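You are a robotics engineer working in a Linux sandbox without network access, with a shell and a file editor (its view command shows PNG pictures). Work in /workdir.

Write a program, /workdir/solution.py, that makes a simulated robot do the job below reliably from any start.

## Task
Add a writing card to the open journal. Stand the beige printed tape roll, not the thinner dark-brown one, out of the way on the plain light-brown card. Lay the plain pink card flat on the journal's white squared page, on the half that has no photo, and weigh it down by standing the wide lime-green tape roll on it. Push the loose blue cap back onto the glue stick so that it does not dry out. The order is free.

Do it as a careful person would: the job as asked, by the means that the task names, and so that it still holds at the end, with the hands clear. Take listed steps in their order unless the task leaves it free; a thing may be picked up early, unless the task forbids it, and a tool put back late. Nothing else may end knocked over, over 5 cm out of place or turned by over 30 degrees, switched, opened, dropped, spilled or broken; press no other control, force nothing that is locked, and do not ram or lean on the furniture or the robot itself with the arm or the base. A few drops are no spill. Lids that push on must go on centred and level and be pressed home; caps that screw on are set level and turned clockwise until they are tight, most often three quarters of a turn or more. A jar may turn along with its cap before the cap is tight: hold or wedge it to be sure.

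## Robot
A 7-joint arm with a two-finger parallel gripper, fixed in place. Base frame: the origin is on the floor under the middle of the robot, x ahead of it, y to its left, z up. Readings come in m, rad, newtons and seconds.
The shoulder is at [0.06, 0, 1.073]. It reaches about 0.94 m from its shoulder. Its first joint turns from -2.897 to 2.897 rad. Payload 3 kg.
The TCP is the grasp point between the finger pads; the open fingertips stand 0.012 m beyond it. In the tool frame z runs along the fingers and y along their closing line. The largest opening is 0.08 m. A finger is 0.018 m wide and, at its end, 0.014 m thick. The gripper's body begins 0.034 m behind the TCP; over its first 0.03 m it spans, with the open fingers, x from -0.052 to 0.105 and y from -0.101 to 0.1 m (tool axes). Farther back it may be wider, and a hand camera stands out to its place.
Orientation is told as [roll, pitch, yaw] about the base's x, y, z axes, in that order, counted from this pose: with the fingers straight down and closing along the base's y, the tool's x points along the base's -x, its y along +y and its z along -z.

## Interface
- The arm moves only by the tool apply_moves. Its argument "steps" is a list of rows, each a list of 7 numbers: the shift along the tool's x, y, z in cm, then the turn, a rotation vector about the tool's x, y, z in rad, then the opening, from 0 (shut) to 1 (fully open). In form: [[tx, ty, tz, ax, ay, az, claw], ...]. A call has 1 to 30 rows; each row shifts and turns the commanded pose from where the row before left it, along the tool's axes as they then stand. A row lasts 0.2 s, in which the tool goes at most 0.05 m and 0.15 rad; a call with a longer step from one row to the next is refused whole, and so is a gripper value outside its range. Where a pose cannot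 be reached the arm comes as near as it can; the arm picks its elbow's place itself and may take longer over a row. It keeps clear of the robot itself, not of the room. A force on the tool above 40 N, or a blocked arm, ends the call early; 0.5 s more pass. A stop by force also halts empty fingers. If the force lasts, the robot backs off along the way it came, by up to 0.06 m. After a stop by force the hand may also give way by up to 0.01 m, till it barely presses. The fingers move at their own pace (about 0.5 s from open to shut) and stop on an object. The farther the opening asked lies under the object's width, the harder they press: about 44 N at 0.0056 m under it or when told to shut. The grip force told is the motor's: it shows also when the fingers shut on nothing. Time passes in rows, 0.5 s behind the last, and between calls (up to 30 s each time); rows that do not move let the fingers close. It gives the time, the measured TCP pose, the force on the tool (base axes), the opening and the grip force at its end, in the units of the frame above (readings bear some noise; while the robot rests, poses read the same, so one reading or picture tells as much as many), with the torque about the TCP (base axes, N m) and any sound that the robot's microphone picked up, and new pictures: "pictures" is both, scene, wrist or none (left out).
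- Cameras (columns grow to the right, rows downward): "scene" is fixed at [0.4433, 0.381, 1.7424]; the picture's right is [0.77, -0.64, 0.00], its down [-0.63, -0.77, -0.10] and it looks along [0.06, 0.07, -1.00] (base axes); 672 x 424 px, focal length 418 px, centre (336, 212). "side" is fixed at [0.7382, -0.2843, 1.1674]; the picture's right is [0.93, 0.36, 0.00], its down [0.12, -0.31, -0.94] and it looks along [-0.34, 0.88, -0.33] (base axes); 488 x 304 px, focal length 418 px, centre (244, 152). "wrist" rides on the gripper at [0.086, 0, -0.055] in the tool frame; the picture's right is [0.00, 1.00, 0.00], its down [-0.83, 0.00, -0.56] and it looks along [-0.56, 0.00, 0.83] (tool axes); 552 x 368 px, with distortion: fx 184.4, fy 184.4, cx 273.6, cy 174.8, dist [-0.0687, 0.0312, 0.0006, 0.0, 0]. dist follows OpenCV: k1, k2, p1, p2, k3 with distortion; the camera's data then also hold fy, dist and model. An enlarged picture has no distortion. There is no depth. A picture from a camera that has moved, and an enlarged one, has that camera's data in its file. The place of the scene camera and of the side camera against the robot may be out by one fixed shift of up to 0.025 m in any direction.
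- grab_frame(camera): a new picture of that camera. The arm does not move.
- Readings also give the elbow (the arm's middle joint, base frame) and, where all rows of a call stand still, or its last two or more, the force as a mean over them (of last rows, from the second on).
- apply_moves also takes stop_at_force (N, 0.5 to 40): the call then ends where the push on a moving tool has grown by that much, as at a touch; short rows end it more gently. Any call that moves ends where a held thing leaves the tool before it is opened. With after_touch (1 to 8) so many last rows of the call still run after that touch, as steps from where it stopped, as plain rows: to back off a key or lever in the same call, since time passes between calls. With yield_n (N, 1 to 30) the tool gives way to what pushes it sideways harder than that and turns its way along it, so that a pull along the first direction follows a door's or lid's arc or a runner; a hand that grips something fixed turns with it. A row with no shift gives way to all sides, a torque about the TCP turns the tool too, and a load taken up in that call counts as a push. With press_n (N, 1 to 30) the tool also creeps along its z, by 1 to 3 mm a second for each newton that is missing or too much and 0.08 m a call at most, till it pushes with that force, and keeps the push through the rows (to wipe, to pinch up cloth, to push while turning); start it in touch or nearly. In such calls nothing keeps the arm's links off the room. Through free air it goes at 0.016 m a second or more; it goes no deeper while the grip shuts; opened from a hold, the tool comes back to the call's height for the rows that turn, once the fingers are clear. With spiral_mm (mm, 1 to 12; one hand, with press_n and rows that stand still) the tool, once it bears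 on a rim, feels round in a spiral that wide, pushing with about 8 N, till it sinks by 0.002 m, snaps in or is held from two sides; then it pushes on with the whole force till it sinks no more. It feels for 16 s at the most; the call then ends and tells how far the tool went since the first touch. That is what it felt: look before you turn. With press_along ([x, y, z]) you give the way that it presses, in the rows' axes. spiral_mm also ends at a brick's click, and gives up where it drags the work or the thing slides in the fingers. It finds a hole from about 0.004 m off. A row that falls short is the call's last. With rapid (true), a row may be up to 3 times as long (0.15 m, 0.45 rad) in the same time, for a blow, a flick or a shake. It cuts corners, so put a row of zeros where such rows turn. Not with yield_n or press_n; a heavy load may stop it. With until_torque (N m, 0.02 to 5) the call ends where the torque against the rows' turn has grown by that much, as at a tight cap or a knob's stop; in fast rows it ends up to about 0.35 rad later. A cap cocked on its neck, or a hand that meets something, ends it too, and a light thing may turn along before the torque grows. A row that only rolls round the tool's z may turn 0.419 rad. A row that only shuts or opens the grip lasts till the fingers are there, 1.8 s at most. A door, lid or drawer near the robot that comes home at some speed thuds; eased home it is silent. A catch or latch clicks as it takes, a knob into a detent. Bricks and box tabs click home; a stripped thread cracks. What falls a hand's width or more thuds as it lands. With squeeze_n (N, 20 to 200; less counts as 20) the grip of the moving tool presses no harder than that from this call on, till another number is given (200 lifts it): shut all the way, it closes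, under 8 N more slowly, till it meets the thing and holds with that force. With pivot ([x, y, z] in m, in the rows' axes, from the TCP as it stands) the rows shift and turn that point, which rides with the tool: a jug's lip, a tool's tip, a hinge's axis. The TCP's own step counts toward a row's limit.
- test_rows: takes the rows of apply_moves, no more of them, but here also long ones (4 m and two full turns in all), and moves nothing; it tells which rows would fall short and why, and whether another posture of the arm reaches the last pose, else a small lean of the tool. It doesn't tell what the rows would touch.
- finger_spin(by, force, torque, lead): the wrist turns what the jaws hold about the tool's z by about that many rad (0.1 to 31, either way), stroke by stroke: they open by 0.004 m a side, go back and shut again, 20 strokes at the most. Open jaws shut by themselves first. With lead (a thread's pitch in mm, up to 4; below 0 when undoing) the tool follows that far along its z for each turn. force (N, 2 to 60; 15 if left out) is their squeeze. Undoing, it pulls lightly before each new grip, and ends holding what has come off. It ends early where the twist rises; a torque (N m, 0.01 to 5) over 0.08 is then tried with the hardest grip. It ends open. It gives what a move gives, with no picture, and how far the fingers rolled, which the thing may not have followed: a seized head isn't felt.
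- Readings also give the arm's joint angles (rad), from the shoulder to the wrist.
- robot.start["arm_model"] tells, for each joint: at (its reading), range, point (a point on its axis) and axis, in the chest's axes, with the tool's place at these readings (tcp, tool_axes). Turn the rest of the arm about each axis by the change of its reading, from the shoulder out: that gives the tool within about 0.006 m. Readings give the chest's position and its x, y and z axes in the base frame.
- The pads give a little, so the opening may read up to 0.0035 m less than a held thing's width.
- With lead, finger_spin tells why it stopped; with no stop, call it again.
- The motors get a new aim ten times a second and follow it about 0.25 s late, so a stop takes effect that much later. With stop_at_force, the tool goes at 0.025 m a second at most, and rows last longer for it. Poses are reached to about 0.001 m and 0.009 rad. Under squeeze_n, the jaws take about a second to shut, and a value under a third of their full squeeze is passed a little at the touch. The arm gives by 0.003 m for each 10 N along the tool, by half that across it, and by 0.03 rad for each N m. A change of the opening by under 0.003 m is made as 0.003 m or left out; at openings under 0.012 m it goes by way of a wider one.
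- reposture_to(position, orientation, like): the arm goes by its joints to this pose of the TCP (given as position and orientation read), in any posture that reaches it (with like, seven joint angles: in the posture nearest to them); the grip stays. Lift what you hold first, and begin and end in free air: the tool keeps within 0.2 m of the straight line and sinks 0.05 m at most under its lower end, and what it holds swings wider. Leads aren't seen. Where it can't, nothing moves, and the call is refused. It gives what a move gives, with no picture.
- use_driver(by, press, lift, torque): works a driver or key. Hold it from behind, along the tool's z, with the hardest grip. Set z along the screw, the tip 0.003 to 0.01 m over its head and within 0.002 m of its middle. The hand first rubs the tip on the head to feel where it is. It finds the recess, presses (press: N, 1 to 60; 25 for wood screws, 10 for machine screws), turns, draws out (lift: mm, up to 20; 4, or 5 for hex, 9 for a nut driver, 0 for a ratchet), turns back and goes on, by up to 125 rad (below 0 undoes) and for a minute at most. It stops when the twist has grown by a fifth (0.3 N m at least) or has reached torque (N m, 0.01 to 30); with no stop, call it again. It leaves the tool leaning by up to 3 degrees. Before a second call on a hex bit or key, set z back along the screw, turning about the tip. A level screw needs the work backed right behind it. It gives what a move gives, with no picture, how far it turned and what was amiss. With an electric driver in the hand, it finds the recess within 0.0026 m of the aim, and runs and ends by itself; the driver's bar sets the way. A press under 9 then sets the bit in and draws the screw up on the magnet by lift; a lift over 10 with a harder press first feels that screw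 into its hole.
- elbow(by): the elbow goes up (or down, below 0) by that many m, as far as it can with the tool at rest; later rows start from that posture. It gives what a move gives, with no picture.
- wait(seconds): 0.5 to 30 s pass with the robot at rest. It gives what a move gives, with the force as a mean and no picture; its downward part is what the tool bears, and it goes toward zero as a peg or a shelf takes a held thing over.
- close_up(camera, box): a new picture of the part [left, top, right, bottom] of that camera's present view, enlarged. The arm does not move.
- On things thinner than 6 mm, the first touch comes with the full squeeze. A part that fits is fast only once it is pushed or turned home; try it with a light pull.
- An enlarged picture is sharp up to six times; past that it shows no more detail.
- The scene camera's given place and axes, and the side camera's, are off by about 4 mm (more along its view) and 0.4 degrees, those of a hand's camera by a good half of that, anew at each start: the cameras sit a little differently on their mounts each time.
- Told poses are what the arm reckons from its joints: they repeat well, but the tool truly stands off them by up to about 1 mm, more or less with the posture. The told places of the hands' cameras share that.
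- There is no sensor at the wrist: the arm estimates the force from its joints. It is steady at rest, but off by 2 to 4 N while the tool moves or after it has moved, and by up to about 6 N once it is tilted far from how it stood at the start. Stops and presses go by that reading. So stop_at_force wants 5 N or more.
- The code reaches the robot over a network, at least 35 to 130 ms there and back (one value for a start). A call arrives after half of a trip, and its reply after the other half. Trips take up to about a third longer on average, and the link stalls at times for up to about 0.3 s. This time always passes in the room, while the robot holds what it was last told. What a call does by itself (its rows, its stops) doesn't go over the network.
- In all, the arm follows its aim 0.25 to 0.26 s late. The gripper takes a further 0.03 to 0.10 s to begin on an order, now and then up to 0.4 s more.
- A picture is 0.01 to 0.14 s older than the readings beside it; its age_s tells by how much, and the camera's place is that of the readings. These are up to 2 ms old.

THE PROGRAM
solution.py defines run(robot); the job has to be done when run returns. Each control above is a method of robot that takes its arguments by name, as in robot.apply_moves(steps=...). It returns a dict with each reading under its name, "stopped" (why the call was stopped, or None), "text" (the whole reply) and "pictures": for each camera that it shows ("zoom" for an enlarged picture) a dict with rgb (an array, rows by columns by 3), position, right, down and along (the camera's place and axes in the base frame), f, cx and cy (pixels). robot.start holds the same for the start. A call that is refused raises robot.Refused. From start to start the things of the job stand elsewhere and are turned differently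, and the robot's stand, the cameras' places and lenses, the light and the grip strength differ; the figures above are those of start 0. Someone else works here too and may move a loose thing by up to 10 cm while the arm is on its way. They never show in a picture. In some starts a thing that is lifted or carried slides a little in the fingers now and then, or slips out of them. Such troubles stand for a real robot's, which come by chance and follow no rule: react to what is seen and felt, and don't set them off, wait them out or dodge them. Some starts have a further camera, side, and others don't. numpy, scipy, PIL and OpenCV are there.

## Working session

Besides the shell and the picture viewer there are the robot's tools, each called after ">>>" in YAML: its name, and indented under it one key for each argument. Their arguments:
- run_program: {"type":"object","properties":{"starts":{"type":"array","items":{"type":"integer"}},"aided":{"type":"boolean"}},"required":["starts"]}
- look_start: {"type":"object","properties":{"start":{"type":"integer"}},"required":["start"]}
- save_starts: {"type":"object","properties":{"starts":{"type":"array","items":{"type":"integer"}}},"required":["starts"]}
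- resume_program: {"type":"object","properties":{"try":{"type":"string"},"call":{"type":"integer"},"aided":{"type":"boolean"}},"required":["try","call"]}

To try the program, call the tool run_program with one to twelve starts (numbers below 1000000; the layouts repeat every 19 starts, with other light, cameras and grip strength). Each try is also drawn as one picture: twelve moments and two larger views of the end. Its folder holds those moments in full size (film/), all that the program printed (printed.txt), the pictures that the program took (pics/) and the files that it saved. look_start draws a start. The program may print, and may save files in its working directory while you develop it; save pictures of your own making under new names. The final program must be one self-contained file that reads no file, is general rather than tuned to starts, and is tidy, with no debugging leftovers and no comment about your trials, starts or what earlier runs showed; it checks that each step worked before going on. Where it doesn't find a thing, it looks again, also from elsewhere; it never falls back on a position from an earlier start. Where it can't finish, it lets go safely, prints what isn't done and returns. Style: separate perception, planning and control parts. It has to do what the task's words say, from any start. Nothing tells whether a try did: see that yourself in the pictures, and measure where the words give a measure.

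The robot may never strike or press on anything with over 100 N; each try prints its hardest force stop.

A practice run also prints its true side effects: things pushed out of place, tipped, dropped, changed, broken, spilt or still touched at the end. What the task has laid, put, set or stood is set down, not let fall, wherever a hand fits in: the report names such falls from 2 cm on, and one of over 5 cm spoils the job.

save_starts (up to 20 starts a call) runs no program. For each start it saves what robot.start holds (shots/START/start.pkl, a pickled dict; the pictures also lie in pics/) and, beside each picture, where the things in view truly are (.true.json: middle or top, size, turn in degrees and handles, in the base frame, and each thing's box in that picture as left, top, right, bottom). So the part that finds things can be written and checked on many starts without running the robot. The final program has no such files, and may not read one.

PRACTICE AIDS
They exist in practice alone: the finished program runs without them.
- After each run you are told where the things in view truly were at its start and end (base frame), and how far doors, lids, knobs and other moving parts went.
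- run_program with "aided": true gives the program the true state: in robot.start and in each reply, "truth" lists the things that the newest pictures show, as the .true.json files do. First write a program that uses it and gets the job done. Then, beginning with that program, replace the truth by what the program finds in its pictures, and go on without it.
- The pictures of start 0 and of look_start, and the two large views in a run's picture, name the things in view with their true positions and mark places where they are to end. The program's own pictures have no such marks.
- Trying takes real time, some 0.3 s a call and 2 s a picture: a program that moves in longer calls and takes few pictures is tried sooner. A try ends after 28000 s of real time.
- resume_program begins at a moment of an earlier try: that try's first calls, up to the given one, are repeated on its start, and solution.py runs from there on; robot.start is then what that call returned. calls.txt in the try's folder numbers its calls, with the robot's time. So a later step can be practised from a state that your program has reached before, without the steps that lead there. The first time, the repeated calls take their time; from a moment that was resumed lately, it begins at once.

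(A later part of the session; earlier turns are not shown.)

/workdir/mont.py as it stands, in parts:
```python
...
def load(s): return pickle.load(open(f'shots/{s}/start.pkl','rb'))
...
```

View /workdir/view/scene_m0.png

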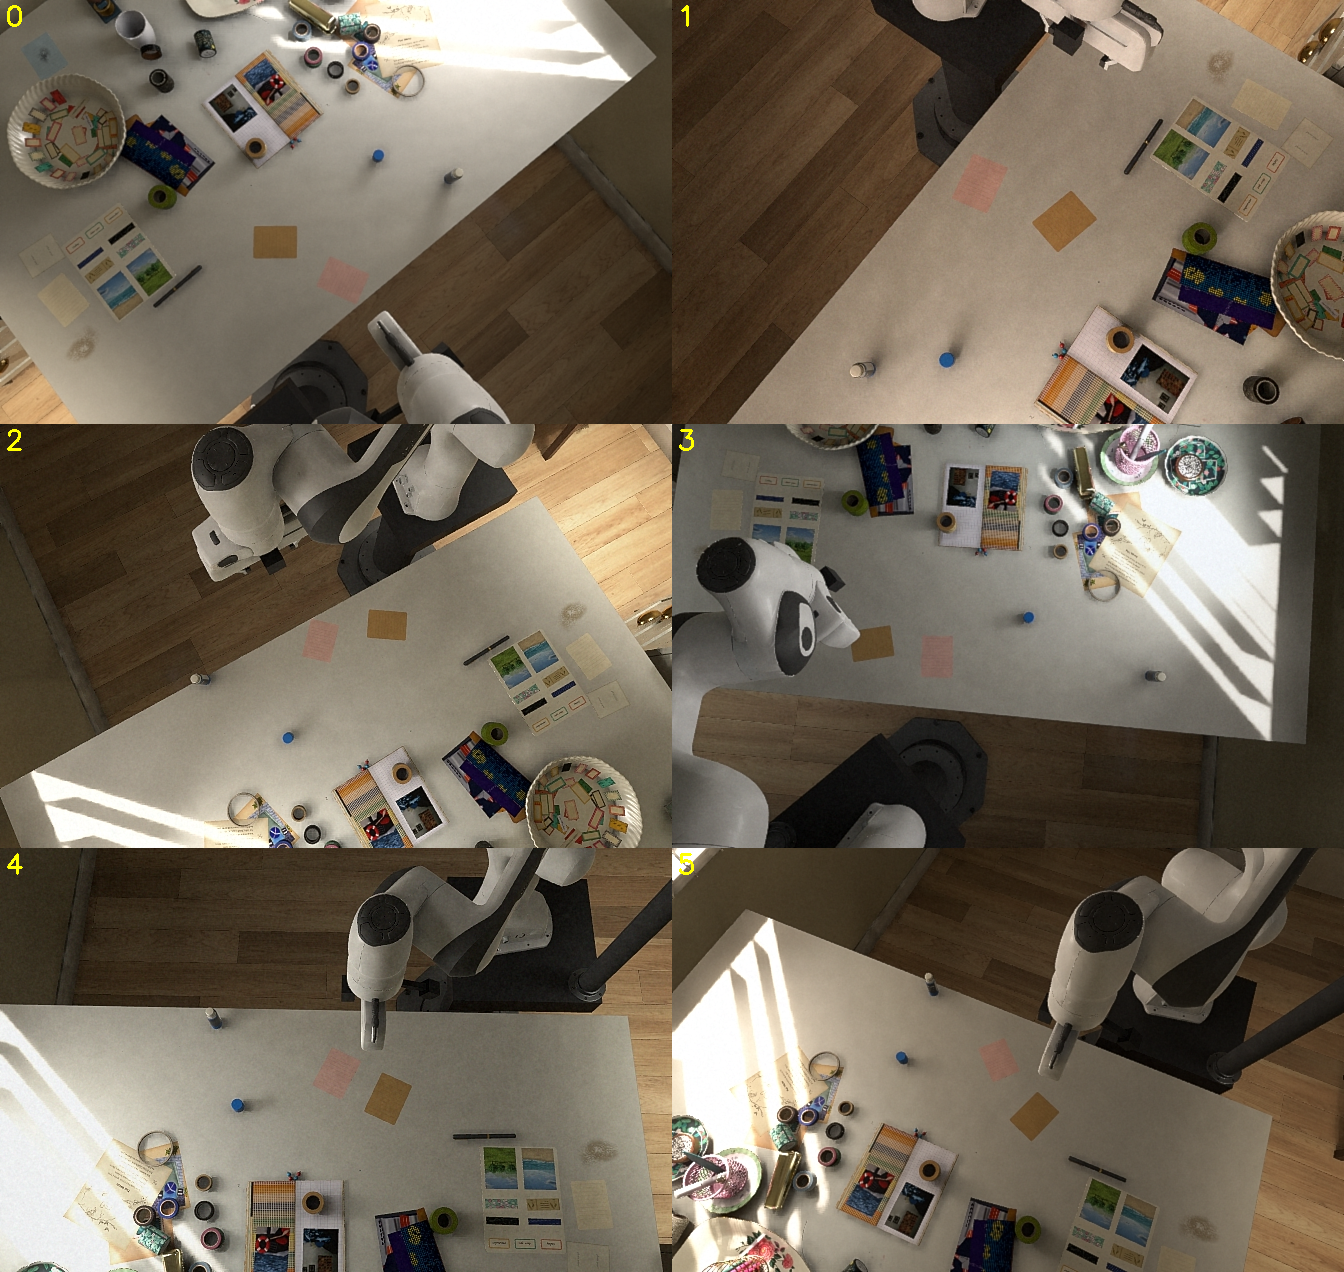

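View /workdir/view/scene_m1.png

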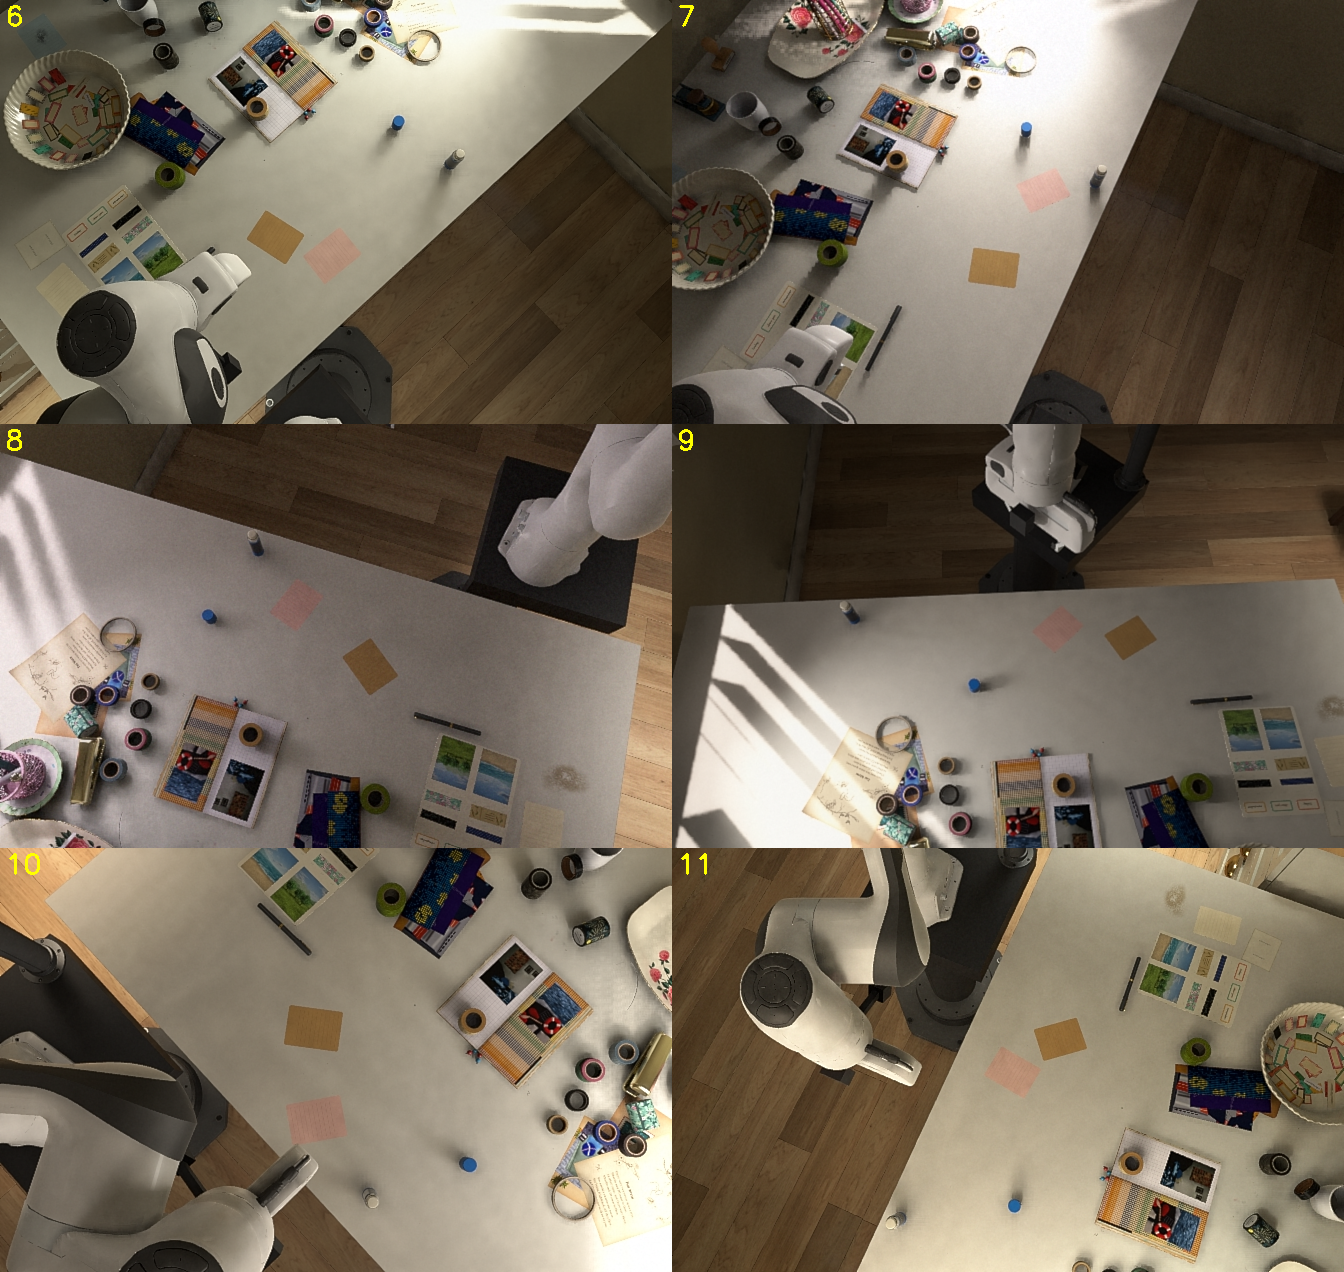

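View /workdir/view/scene_m2.png

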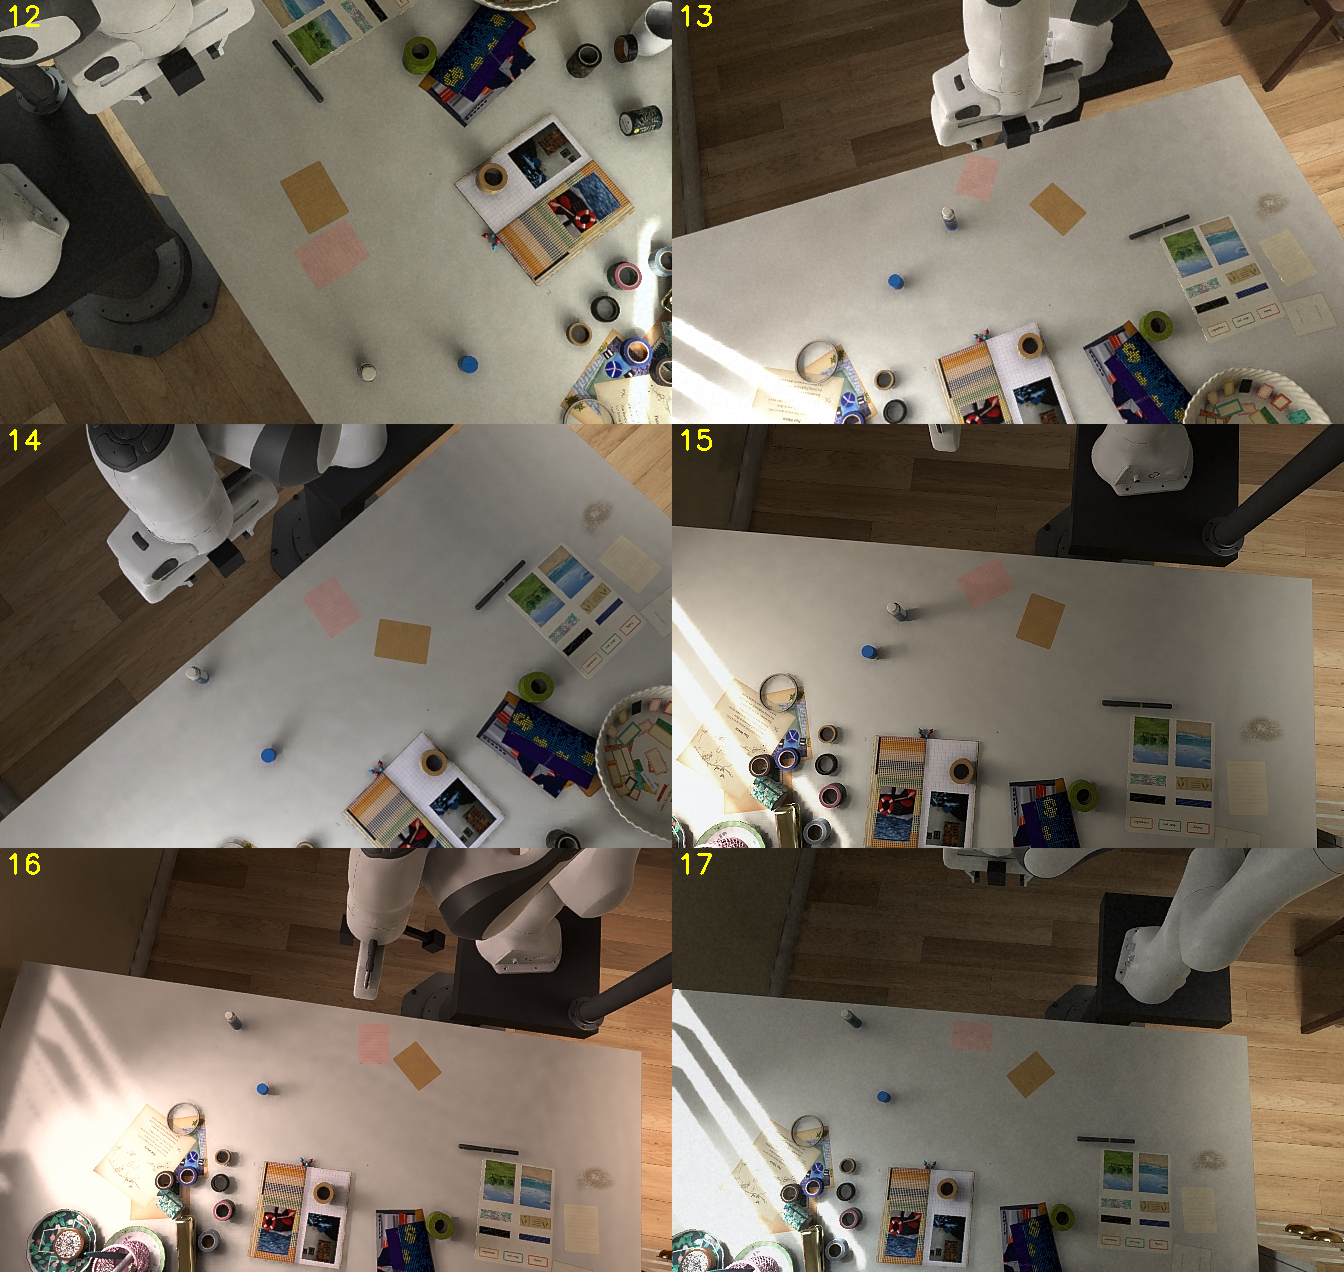

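```bash
mkdir -p /workdir/dev; cd /workdir/dev; cat > base0.py <<'E'
import math, json, pickle
import numpy as np, cv2
from scipy.spatial.transform import Rotation as Rot

R_DOWN = np.diag([-1.0, 1.0, -1.0])
def rotv(v): return Rot.from_rotvec(np.asarray(v, float)).as_matrix()
def rz(a): return rotv([0, 0, a])
def pose_of(r):
    return np.array(r['position'], float), Rot.from_euler('xyz', r['orientation']).as_matrix() @ R_DOWN
def rpy_of(R): return Rot.from_matrix(R @ R_DOWN.T).as_euler('xyz').tolist()
def down(yaw): return rz(yaw) @ R_DOWN

class Arm:
    def __init__(s, robot):
        s.robot = robot; s.last = robot.start; s.claw = 1.0
        s.truth = {}
        s.note(robot.start)
    def note(s, r):
        s.last = r
        t = r.get('truth')
        if t:
            for th in (t['things'] if isinstance(t, dict) and 'things' in t else t):
                if isinstance(th, dict): s.truth[th['name']] = th
        return r
    @property
    def pose(s): return pose_of(s.last)
    def rows(s, p0, R0, p1, R1, step=0.04, turn=0.13, claw=None):
        claw = s.claw if claw is None else claw
        rv = Rot.from_matrix(R0.T @ R1).as_rotvec()
        n = max(1, int(math.ceil(max(np.linalg.norm(p1 - p0) / step, np.linalg.norm(rv) / turn))))
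        out = []; R = R0
        for i in range(n):
            d = R.T @ (p1 - p0) / n * 100
            out.append([*map(float, d), *map(float, rv / n), claw]); R = R @ rotv(rv / n)
        return out
    def go(s, p, R=None, step=0.04, turn=0.13, claw=None, **kw):
        p0, R0 = s.pose
        if claw is not None: s.claw = claw
        rows = s.rows(p0, R0, np.asarray(p, float), R0 if R is None else R, step, turn)
        for i in range(0, len(rows), 30):
            r = s.note(s.robot.apply_moves(steps=rows[i:i + 30], **kw))
            if r['stopped']: print('STOP', r['stopped']); break
        return r
    def grip(s, claw, n=1, **kw):
        s.claw = claw
        return s.note(s.robot.apply_moves(steps=[[0, 0, 0, 0, 0, 0, claw]] * n, **kw))
    def show(s, tag=''):
        r = s.last
        print(tag, 't', r['clock'], 'p', r['position'], 'o', r['orientation'], 'F', r['contact_force'], 'M', r['moment'], 'w', r['grip_width'], 'ff', r['finger_force'], 'q', r['joint angles'], 'stop', r['stopped'])

def project(cam, P):
    d = np.atleast_2d(P) - cam['position']
    x = d @ cam['right'] / (d @ cam['along']); y = d @ cam['down'] / (d @ cam['along'])
    if cam.get('dist') is not None:
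        k1, k2, p1, p2, k3 = cam['dist']; r2 = x * x + y * y
        g = 1 + k1 * r2 + k2 * r2 ** 2 + k3 * r2 ** 3
        x, y = x * g + 2 * p1 * x * y + p2 * (r2 + 2 * x * x), y * g + p1 * (r2 + 2 * y * y) + 2 * p2 * x * y
    return np.stack([cam['cx'] + cam['f'] * x, cam['cy'] + cam.get('fy', cam['f']) * y], -1)
def zoom_at(robot, name, cam, P, k=6):
    h, w = cam['rgb'].shape[:2]
    u, v = project(cam, np.array(P, float))[0]
    bw, bh = w / k, h / k
    l = min(max(u - bw / 2, 0), w - bw); t = min(max(v - bh / 2, 0), h - bh)
    return robot.close_up(camera=name, box=[int(l), int(t), int(l + bw), int(t + bh)])
E
cat > e1.py <<'E'
def run(robot):
    a = Arm(robot)
    print(robot.start.keys()); print(robot.start['truth'])
    sc = robot.start['pictures']['scene']
    for n in ('squared page lower half',):
        r = zoom_at(robot, 'scene', sc, a.truth[n]['top'], 4)
        print(r.keys()); print(r['text']); print({k: (v if k != 'rgb' else v.shape) for k, v in r['pictures']['zoom'].items()})
    g = np.array(a.truth['glue stick']['centre'])
    a.go([g[0], g[1], 0.90], down(0.0)); a.show()
    r = robot.grab_frame(camera='wrist'); w = r['pictures']['wrist']; print(r['text'])
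    r = zoom_at(robot, 'wrist', w, g + [0, 0, 0.03], 4)
    print({k: (v if k != 'rgb' else v.shape) for k, v in r['pictures']['zoom'].items()})
    a.go([0.66, 0.49, 0.90], down(0.0)); a.go([0.66, 0.49, 0.81], down(0.0)); a.show()
    r = a.note(robot.grab_frame(camera='wrist')); w = r['pictures']['wrist']
    zoom_at(robot, 'wrist', w, [0.66, 0.49, 0.764], 4)
    a.go([0.66, 0.49, 0.92]); 
    a.go([0.43, 0.62, 0.92], down(1.1)); a.show()
    r = a.note(robot.grab_frame(camera='wrist')); w = r['pictures']['wrist']
    zoom_at(robot, 'wrist', w, a.truth['squared page lower half']['top'], 2.5)
    print(robot.test_rows(steps=[[-10,0,15,0,0,0,1]]))
    a.go([0.41, 0.32, 0.88], down(1.1)); a.show()
    r = a.note(robot.grab_frame(camera='wrist')); w = r['pictures']['wrist']
    zoom_at(robot, 'wrist', w, a.truth['pink journalling card']['centre'], 2.5)
    print(a.truth)
E
cat base0.py e1.py > ../solution.py
```

```text
(no output)
```

>>> run_program:
  starts: [0]
  aided: true

```text
start 0: the program crashed; ended at 6 s after 8 calls; force stops 0; side effects: none; picture: runs/002_start0/film.png
truly, at the start (base frame, m): vintage label tape roll middle [0.449, 0.684, 0.767], turned -25.0 degrees; kraft journalling card middle [0.346, 0.486, 0.75], turned 51.0 degrees; pink journalling card middle [0.413, 0.318, 0.75], turned -154.0 degrees; squared page lower half top [0.471, 0.699, 0.754], turned 2.0 degrees; wide lime tape roll middle [0.209, 0.731, 0.766], turned 157.0 degrees; glue stick middle [0.759, 0.343, 0.79], turned 45.0 degrees
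truly, at the end (base frame, m): vintage label tape roll middle [0.449, 0.684, 0.767], turned -25.0 degrees; kraft journalling card middle [0.346, 0.486, 0.75], turned 51.0 degrees; pink journalling card middle [0.413, 0.318, 0.75], turned -154.0 degrees; squared page lower half top [0.471, 0.699, 0.754], turned 2.0 degrees; wide lime tape roll middle [0.209, 0.731, 0.766], turned 157.0 degrees; glue stick middle [0.759, 0.343, 0.79], turned 45.0 degrees; glue cap middle [0.66, 0.49, 0.764], turned 0.0 degrees; small kraft tape roll middle [0.723, 0.66, 0.756], turned -78.0 degrees; bead page marker middle [0.537, 0.643, 0.755], turned to 0.4 degrees (shut -100.0, open 100.0); double-sided tape roll middle [0.838, 0.588, 0.754], turned -93.0 degrees; playground photo middle [0.808, 0.661, 0.751], its own corners [[0.78, 0.599, 0.751], [0.856, 0.613, 0.751], [0.835, 0.723, 0.751], [0.76, 0.709, 0.751]], 100% lying open; black tape roll middle [0.717, 0.719, 0.756], turned -125.0 degrees; botanical book page middle [0.828, 0.658, 0.75], its own corners [[0.79, 0.57, 0.75], [0.908, 0.605, 0.75], [0.866, 0.747, 0.75], [0.748, 0.712, 0.75]], 100% lying open; navy tape roll middle [0.794, 0.715, 0.757], turned 16.0 degrees; journal middle [0.574, 0.759, 0.752], turned 2.0 degrees; blue page middle [0.572, 0.759, 0.755], turned to -0.0 degrees (shut 0.0, open 180.0)
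truly, parts that move: bead page marker turns from -100 (shut) to 100 (open) degrees: 0.4 at the start, 0.4 to 0.4 on the way, 0.4 at the end; bead page marker turns from -100 (shut) to 100 (open) degrees: 0.4 at the start, 0.4 to 0.4 on the way, 0.4 at the end; blue page turns from 0 (shut) to 180 (open) degrees: -0 at the start, -0 to -0 on the way, -0 at the end; tea-stained page turns from 0 (shut) to 180 (open) degrees: -0 at the start, -0 to -0 on the way, -0 at the end; bead page marker turns from -100 (shut) to 100 (open) degrees: 0.4 at the start, 0.4 to 0.4 on the way, 0.4 at the end
'tilt': 0, 'foot_top_z': [0.754, 0.779]}, {'name': 'kraft journalling card', 'centre': [0.346, 0.486, 0.75], 'size': [0.076, 0.102, 0.0], 'yaw': 51.0, 'tilt': 0, 'foot_top_z': [0.75, 0.75]}, {'name': 'pink journalling card', 'centre': [0.413, 0.318, 0.75], 'size': [0.076, 0.102, 0.0], 'yaw': -154.0, 'tilt': 0, 'foot_top_z': [0.75, 0.75]}, {'name': 'squared page lower half', 'top': [0.471, 0.699, 0.754], 'size': [0.09, 0.094], 'yaw': 2.0}, {'name': 'wide lime tape roll', 'centre': [0.209, 0.731, 0.766], 'size': [0.055, 0.055, 0.032], 'yaw': 157.0, 'tilt': 0, 'foot_top_z': [0.75, 0.783]}, {'name': 'glue stick', 'centre': [0.759, 0.343, 0.79], 'size': [0.026, 0.026, 0.081], 'yaw': 45.0, 'tilt': 0, 'foot_top_z': [0.75, 0.831]}]
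dict_keys(['stopped', 'text', '4.00 times; it has an f, cx and cy of its own', 'truth', 'pictures'])
4.00 times; it has an f, cx and cy of its own
{'position': array([0.4433, 0.381 , 1.7424]), 'right': array([ 0.772 , -0.6356,  0.    ]), 'down': array([-0.6326, -0.7684, -0.0971]), 'along': array([ 0.0617,  0.075 , -0.9953]), 'f': 1671.3, 'cx': 636.0, 'cy': 488.0, 'age_s': 0.099, 'rgb': (424, 672, 3)}
 t 2.9 p [0.7584, 0.3431, 0.9004] o [0.0, 0.002, 0.0] F [-0.4, -1.5, 1.5] M [0.09, 0.04, -0.09] w 0.0799 ff 0.1 q [0.445, 0.958, 0.021, 1.03, -0.017, 1.157, 0.464] stop None
taken
{'position': array([0.6724, 0.3433, 0.9547]), 'right': array([ 0.0015,  1.    , -0.0012]), 'down': array([ 8.278e-01, -6.000e-04,  5.610e-01]), 'along': array([ 0.561 , -0.0019, -0.8278]), 'f': 727.8, 'cx': 278.4, 'cy': 205.6, 'age_s': 0.04, 'rgb': (372, 552, 3)}
 t 5.7 p [0.6611, 0.4906, 0.8102] o [0.0, 0.0, -0.002] F [1.7, -0.8, 1.4] M [-0.01, 0.27, 0.02] w 0.0799 ff 0.0 q [0.66, 1.084, 0.042, 1.04, -0.044, 1.019, 0.703] stop None
Traceback (most recent call last):
  File "solution.py", line 80, in run
    a.go([0.66, 0.49, 0.92]);
    ~~~~^^^^^^^^^^^^^^^^^^^^
  File "solution.py", line 37, in go
    p0, R0 = s.pose
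             ^^^^^^
  File "solution.py", line 26, in pose
    def pose(s): return pose_of(s.last)
                        ~~~~~~~^^^^^^^^
  File "solution.py", line 9, in pose_of
    return np.array(r['position'], float), Rot.from_euler('xyz', r['orientation']).as_matrix() @ R_DOWN
                    ~^^^^^^^^^^^^
KeyError: 'position'
```

```bash
cd /workdir/dev; sed -i "s/^        s.last = r$/        if 'position' in r: s.last = r/" base0.py; sed -i "s/; print(robot.start\['truth'\])//; s/^    print(a.truth)$//" e1.py; cat base0.py e1.py > ../solution.py; ls -R ../runs/002_start0 | head -50
```

```text
../runs/002_start0:
calls.txt
film
film.png
pics
printed.txt
solution.py

../runs/002_start0/film:
00_0s.png
01_0s.png
02_0s.png
03_6s.png
04_6s.png
05_6s.png
06_6s.png
07_6s.png
08_6s.png
09_6s.png
10_6s.png
11_6s.png

../runs/002_start0/pics:
000_scene.json
000_scene.png
000_side.json
000_side.png
000_wrist.json
000_wrist.png
001_zoom.json
001_zoom.png
003_wrist.json
003_wrist.png
004_zoom.json
004_zoom.png
008_wrist.json
008_wrist.png
009_zoom.json
009_zoom.png
```

>>> run_program:
  starts: [0]
  aided: true

```text
start 0: the program ran to its end; ended at 12 s after 16 calls; force stops 0; side effects: none; picture: runs/003_start0/film.png
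truly, at the start (base frame, m): vintage label tape roll middle [0.449, 0.684, 0.767], turned -25.0 degrees; kraft journalling card middle [0.346, 0.486, 0.75], turned 51.0 degrees; pink journalling card middle [0.413, 0.318, 0.75], turned -154.0 degrees; squared page lower half top [0.471, 0.699, 0.754], turned 2.0 degrees; wide lime tape roll middle [0.209, 0.731, 0.766], turned 157.0 degrees; glue stick middle [0.759, 0.343, 0.79], turned 45.0 degrees
truly, at the end (base frame, m): vintage label tape roll middle [0.449, 0.684, 0.767], turned -25.0 degrees; kraft journalling card middle [0.346, 0.486, 0.75], turned 51.0 degrees; pink journalling card middle [0.413, 0.318, 0.75], turned -154.0 degrees; squared page lower half top [0.471, 0.699, 0.754], turned 2.0 degrees; wide lime tape roll middle [0.209, 0.731, 0.766], turned 157.0 degrees; glue stick middle [0.759, 0.343, 0.79], turned 45.0 degrees; glue cap middle [0.66, 0.49, 0.764], turned 0.0 degrees; pen cap middle [0.16, 0.549, 0.756], turned 2.0 degrees; black journal pen middle [0.106, 0.547, 0.755], turned 2.0 degrees
truly, parts that move: bead page marker turns from -100 (shut) to 100 (open) degrees: 0.4 at the start, 0.4 to 0.4 on the way, 0.4 at the end; bead page marker turns from -100 (shut) to 100 (open) degrees: 0.4 at the start, 0.4 to 0.4 on the way, 0.4 at the end; blue page turns from 0 (shut) to 180 (open) degrees: -0 at the start, -0 to -0 on the way, -0 at the end; tea-stained page turns from 0 (shut) to 180 (open) degrees: -0 at the start, -0 to -0 on the way, -0 at the end; bead page marker turns from -100 (shut) to 100 (open) degrees: 0.4 at the start, 0.4 to 0.4 on the way, 0.4 at the end; squared page turns from 0 (shut) to 180 (open) degrees: 180 at the start, 180 to 180 on the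 way, 180 at the end; journal front cover turns from 0 (shut) to 180 (open) degrees: 180 at the start, 180 to 180 on the way, 180 at the end; checked page turns from 0 (shut) to 180 (open) degrees: -0 at the start, -0 to -0 on the way, -0 at the end
6, 0.102, 0.0], 'yaw': -154.0, 'tilt': 0, 'foot_top_z': [0.75, 0.75]}, {'name': 'squared page lower half', 'top': [0.471, 0.699, 0.754], 'size': [0.09, 0.094], 'yaw': 2.0}, {'name': 'wide lime tape roll', 'centre': [0.209, 0.731, 0.766], 'size': [0.055, 0.055, 0.032], 'yaw': 157.0, 'tilt': 0, 'foot_top_z': [0.75, 0.783]}, {'name': 'glue stick', 'centre': [0.759, 0.343, 0.79], 'size': [0.026, 0.026, 0.081], 'yaw': 45.0, 'tilt': 0, 'foot_top_z': [0.75, 0.831]}, {'name': 'bead page marker', 'centre': [0.521, 0.642, 0.755], 'moves': 'turns', 'axis': [0.86, -0.51, 0.0], 'pivot': [0.525, 0.649, 0.755], 'now': 0.4, 'shut_open': [-100.0, 100.0]}, {'name': 'bead page marker', 'centre': [0.537, 0.643, 0.755], 'moves': 'turns', 'axis': [0.75, 0.66, 0.0], 'pivot': [0.531, 0.649, 0.755], 'now': 0.4, 'shut_open': [-100.0, 100.0]}, {'name': 'squared page', 'centre': [0.471, 0.755, 0.754], 'handles': [[0.427, 0.704, 0.754]], 'moves': 'turns', 'axis': [0.03, -1.0, 0.0], 'pivot': [0.522, 0.757, 0.756], 'now': 180.0, 'shut_open': [0.0, 180.0]}, {'name': 'journal front cover', 'centre': [0.47, 0.755, 0.752], 'handles': [[0.421, 0.754, 0.753]], 'moves': 'turns', 'axis': [0.03, -1.0, 0.0], 'pivot': [0.522, 0.757, 0.756], 'now': 180.0, 'shut_open': [0.0, 180.0]}, {'name': 'bedroom photo', 'centre': [0.467, 0.801, 0.755], 'size': [0.074, 0.1, 0.0], 'yaw': 0.0, 'tilt': 0, 'foot_top_z': [0.754, 0.755]}, {'name': 'checked page', 'centre': [0.568, 0.758, 0.757], 'handles': [[0.61, 0.71, 0.757]], 'moves': 'turns', 'axis': [0.03, -1.0, 0.0], 'pivot': [0.522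, 0.757, 0.756], 'now': -0.0, 'shut_open': [0.0, 180.0]}, {'name': 'tea-stained page', 'centre': [0.57, 0.758, 0.756], 'handles': [[0.615, 0.71, 0.756]], 'moves': 'turns', 'axis': [0.03, -1.0, 0.0], 'pivot': [0.522, 0.757, 0.756], 'now': -0.0, 'shut_open': [0.0, 180.0]}, {'name': 'blue page', 'centre': [0.572, 0.759, 0.755], 'handles': [[0.618, 0.71, 0.755]], 'moves': 'turns', 'axis': [0.03, -1.0, 0.0], 'pivot': [0.522, 0.757, 0.756], 'now': -0.0, 'shut_open': [0.0, 180.0]}, {'name': 'journal', 'centre': [0.574, 0.759, 0.752], 'size': [0.103, 0.21, 0.005], 'yaw': 2.0, 'tilt': 0, 'foot_top_z': [0.75, 0.755]}, {'name': 'lake photo', 'centre': [0.569, 0.8, 0.757], 'size': [0.07, 0.1, 0.0], 'yaw': -1.0, 'tilt': 0, 'foot_top_z': [0.757, 0.757]}], 'pictures': {}}
 t 11.7 p [0.4083, 0.3194, 0.8794] o [0.005, 0.0, 1.096] F [-0.5, 0.2, 0.5] M [-0.02, -0.05, -0.09] w 0.0799 ff 0.1 q [0.443, 0.127, 0.29, 2.491, -0.063, 0.531, -0.312] stop None
```

```bash
cd /workdir; cat > dev/m.py <<'E'
#!/usr/bin/env python3
"""m.py out cols scale files... : montage"""
import sys, cv2, numpy as np, os
out, cols, sc = sys.argv[1], int(sys.argv[2]), float(sys.argv[3])
ims=[]
for f in sys.argv[4:]:
    im=cv2.imread(f); im=cv2.resize(im,None,fx=sc,fy=sc,interpolation=cv2.INTER_AREA if sc<1 else cv2.INTER_CUBIC)
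    cv2.putText(im,os.path.basename(f)[:-4],(3,14),0,0.5,(0,255,255),1); ims.append(im)
H=max(i.shape[0] for i in ims); W=max(i.shape[1] for i in ims)
ims=[cv2.copyMakeBorder(i,0,H-i.shape[0],0,W-i.shape[1],0) for i in ims]
while len(ims)%cols: ims.append(np.zeros_like(ims[0]))
cv2.imwrite('/workdir/view/'+out+'.png',np.vstack([np.hstack(ims[i:i+cols]) for i in range(0,len(ims),cols)]))
E
chmod +x dev/m.py; ls runs/003_start0/pics/*.png; grep -a -o "'text': '[^']*'" runs/003_start0/printed.txt; grep -a "^ t" runs/003_start0/printed.txt; cat runs/003_start0/calls.txt; dev/m.py a 3 1 $(ls runs/003_start0/pics/*.png | tail -n +4)
```

```text
runs/003_start0/pics/000_scene.png
runs/003_start0/pics/000_side.png
runs/003_start0/pics/000_wrist.png
runs/003_start0/pics/001_zoom.png
runs/003_start0/pics/003_wrist.png
runs/003_start0/pics/004_zoom.png
runs/003_start0/pics/008_wrist.png
runs/003_start0/pics/009_zoom.png
runs/003_start0/pics/012_wrist.png
runs/003_start0/pics/013_zoom.png
runs/003_start0/pics/017_wrist.png
runs/003_start0/pics/018_zoom.png
'text': 'would fall short: row 1 (row 1: the arm is stretched; short by 0.031 m and 0.0 rad; no clear posture reaches the last pose from here; it does with the tool turned by [0.471, -0.227, 0.0] rad about the base axes)'
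 t 2.8 p [0.7584, 0.3437, 0.9003] o [0.0, 0.002, 0.0] F [-0.6, -2.4, 0.7] M [0.14, 0.0, -0.13] w 0.0799 ff 0.1 q [0.445, 0.962, 0.021, 1.025, -0.017, 1.159, 0.464] stop None
 t 5.6 p [0.6602, 0.4911, 0.8113] o [0.0, 0.0, 0.0] F [1.4, -1.5, 1.0] M [0.15, 0.2, 0.02] w 0.0799 ff 0.0 q [0.66, 1.079, 0.042, 1.045, -0.044, 1.018, 0.703] stop None
 t 9.2 p [0.4301, 0.6203, 0.9207] o [-0.008, -0.004, 1.109] F [2.9, -2.0, 2.8] M [0.19, 0.44, 0.07] w 0.0799 ff 0.1 q [0.815, 0.712, 0.286, 1.442, -0.23, 1.016, 0.047] stop None
 t 11.7 p [0.4083, 0.3194, 0.8794] o [0.005, 0.0, 1.096] F [-0.5, 0.2, 0.5] M [-0.02, -0.05, -0.09] w 0.0799 ff 0.1 q [0.443, 0.127, 0.29, 2.491, -0.063, 0.531, -0.312] stop None
1 0.1 s close_up
2 2.8 s apply_moves
3 2.9 s grab_frame
4 2.9 s close_up
5 4.5 s apply_moves
6 5.6 s apply_moves
7 5.7 s grab_frame
8 5.7 s close_up
9 6.9 s apply_moves
10 9.2 s apply_moves
11 9.3 s grab_frame
12 9.3 s close_up
13 9.4 s test_rows
14 11.7 s apply_moves
15 11.7 s grab_frame
16 11.8 s close_up
```

View /workdir/view/a.png

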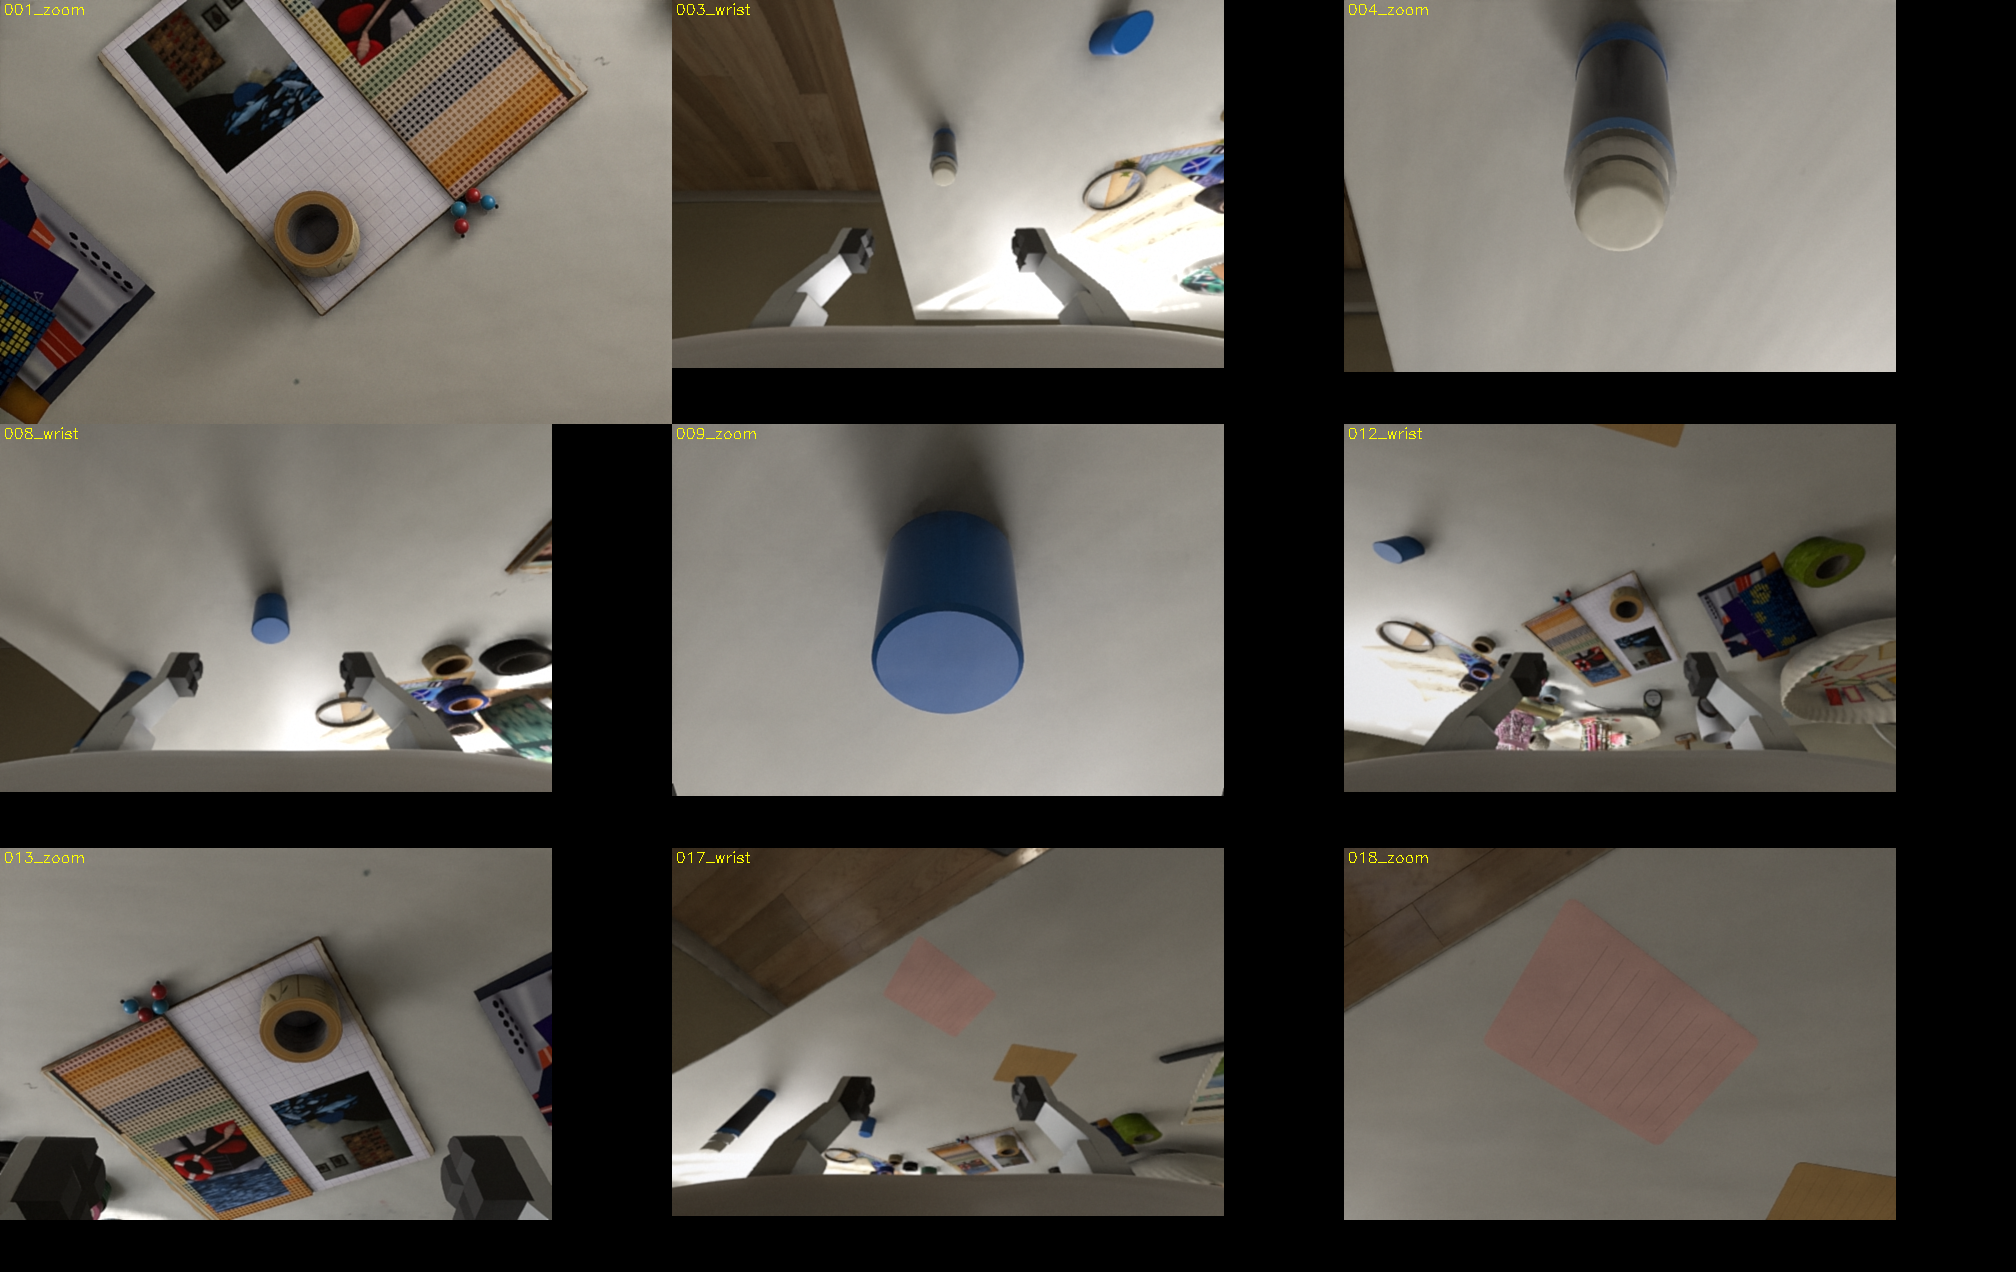

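```bash
cd /workdir/dev; cat > kin0.py <<'E'
class Kin:
    def __init__(s, start):
        m = start['arm_model']
        s.at = np.array(m['at']); s.lim = np.array(m['range'])
        s.pt = np.array(m['point']) + start['chest position']
        s.ax = np.array(m['axis']); s.ax /= np.linalg.norm(s.ax, axis=1)[:, None]
        s.tcp = np.array(m['tcp']) + start['chest position']
        s.R = Rot.from_matrix(np.array(m['tool_axes']).T).as_matrix()
    def fk(s, q):
        R = np.eye(3); t = np.zeros(3); P = []; A = []
        Rs = Rot.from_rotvec(s.ax * (np.asarray(q) - s.at)[:, None]).as_matrix()
        for i in range(7):
            P.append(R @ s.pt[i] + t); A.append(R @ s.ax[i])
            t = t + R @ (s.pt[i] - Rs[i] @ s.pt[i]); R = R @ Rs[i]
        return R @ s.tcp + t, R @ s.R, np.array(P), np.array(A)
    def ik(s, p, R, q0, it=60):
        q = np.array(q0, float)
        for _ in range(it):
            p1, R1, P, A = s.fk(q)
            e = np.r_[p - p1, 0.3 * Rot.from_matrix(R @ R1.T).as_rotvec()]
            if np.linalg.norm(e) < 2e-4: return q
            J = np.r_[np.cross(A, p1 - P).T, 0.3 * A.T]
            dq = J.T @ np.linalg.solve(J @ J.T + 1e-4 * np.eye(6), e)
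            q = np.clip(q + dq * min(1, 0.4 / np.abs(dq).max()), s.lim[:, 0], s.lim[:, 1])
        return None
E
cat > t1.py <<'E'
exec(open('base0.py').read()); exec(open('kin0.py').read())
from PIL import Image
def loadpic(path):
    c=json.load(open(path+'.json')); c={k:(np.array(v) if isinstance(v,list) else v) for k,v in c.items()}
    c['rgb']=np.array(Image.open(path+'.png').convert('RGB')); return c
def ortho(c,x0,x1,y0,y1,res,z=0.75):
    X,Y=np.meshgrid(np.arange(x0,x1,res),np.arange(y1,y0,-res))
    uv=project(c,np.stack([X.ravel(),Y.ravel(),np.full(X.size,z)],1)).reshape(*X.shape,2).astype(np.float32)
    return cv2.remap(c['rgb'],uv[...,0],uv[...,1],cv2.INTER_LINEAR)
if __name__=='__main__':
    d=pickle.load(open('../shots/0/start.pkl','rb')); k=Kin(d)
    print(k.fk([0.815, 0.712, 0.286, 1.442, -0.23, 1.016, 0.047])[0], rpy_of(k.fk([0.815, 0.712, 0.286, 1.442, -0.23, 1.016, 0.047])[1]))
    o=ortho(loadpic('../runs/003_start0/pics/017_wrist'),0.2,0.7,0.15,0.45,0.001)
    print(0.45-0.001*np.argmin(np.diff(o[:,100,2].astype(int))),0.45-0.001*np.argmin(np.diff(o[:,200,2].astype(int))),0.45-0.001*np.argmin(np.diff(o[:,300,2].astype(int))))
    ims=[]
    for s in (0,1,3,6,9,13):
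        d=pickle.load(open(f'../shots/{s}/start.pkl','rb')); ims.append(d['pictures']['side']['rgb'][:,:,::-1])
    cv2.imwrite('../view/a.png',np.vstack([np.hstack(ims[:3]),np.hstack(ims[3:])]))
E
python3 t1.py
```

```text
[0.43046363 0.61962971 0.92087405] [-0.009960808008104505, -0.0030876410339890636, 1.10910638791279]
0.24100000000000002 0.19 0.251
```

View /workdir/view/a.png

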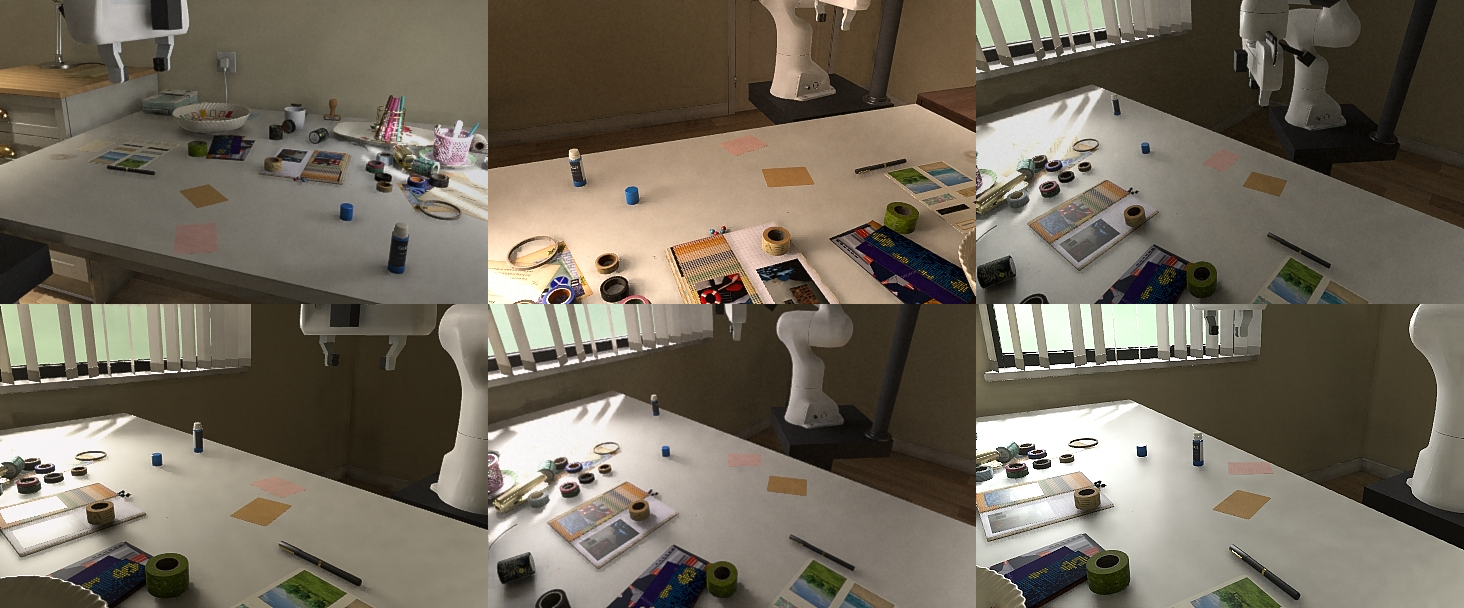

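```bash
cd /workdir/dev; cat > e2.py <<'E'
def card(a):
    t = a.truth['pink journalling card']; print('CARD', {k: v for k, v in t.items() if k not in ('name', 'box')})
    return np.array(t['centre']), math.radians(t['yaw'])
def run(robot):
    a = Arm(robot); k = Kin(robot.start)
    c, yaw = card(a)
    yaw = (yaw + math.pi / 2) % math.pi - math.pi / 2      # long axis along tool y
    # fingers along the long axis, shifted to the far side
    ax = np.array([-math.sin(yaw), math.cos(yaw), 0])
    p = c + 0.02 * ax
    a.go([p[0], p[1], 0.80], down(yaw), claw=0.3); a.show()
    a.go([p[0], p[1], 0.768], down(yaw)); a.note(robot.wait(seconds=0.5)); a.show()
    r = a.go([p[0], p[1], 0.755], step=0.001, stop_at_force=5); a.show('touch'); print(r['text'])
    a.note(robot.wait(seconds=0.5)); a.show()
    z = a.pose[0][2]
    goal = np.array([0.43, 0.25 + 0.016 + 0.02, z])
    r = a.go(goal, down(0), step=0.01, turn=0.06, press_n=5, pictures='both'); a.show('slid'); print(r['text']); card(a)
    r = a.go(goal + [0, 0, 0.1], pictures='both'); a.show('up'); c, yaw = card(a)
    for sx in (1, -1):
        zt = np.array([0, 1., 0]); yt = np.array([0, 0, sx * 1.]); R = np.stack([np.cross(yt, zt), yt, zt], 1)
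        rng = np.random.default_rng(0)
        for i in range(6):
            q = k.ik(np.array([c[0], 0.18, 0.75]), R, rng.uniform(k.lim[:, 0], k.lim[:, 1]) * 0.5 + 0.5 * np.array(a.last['joint angles']))
            if q is not None: print(sx, q.round(2), k.fk(q)[2][3].round(2))
E
cat base0.py kin0.py e2.py > ../solution.py
```

```text
(no output)
```

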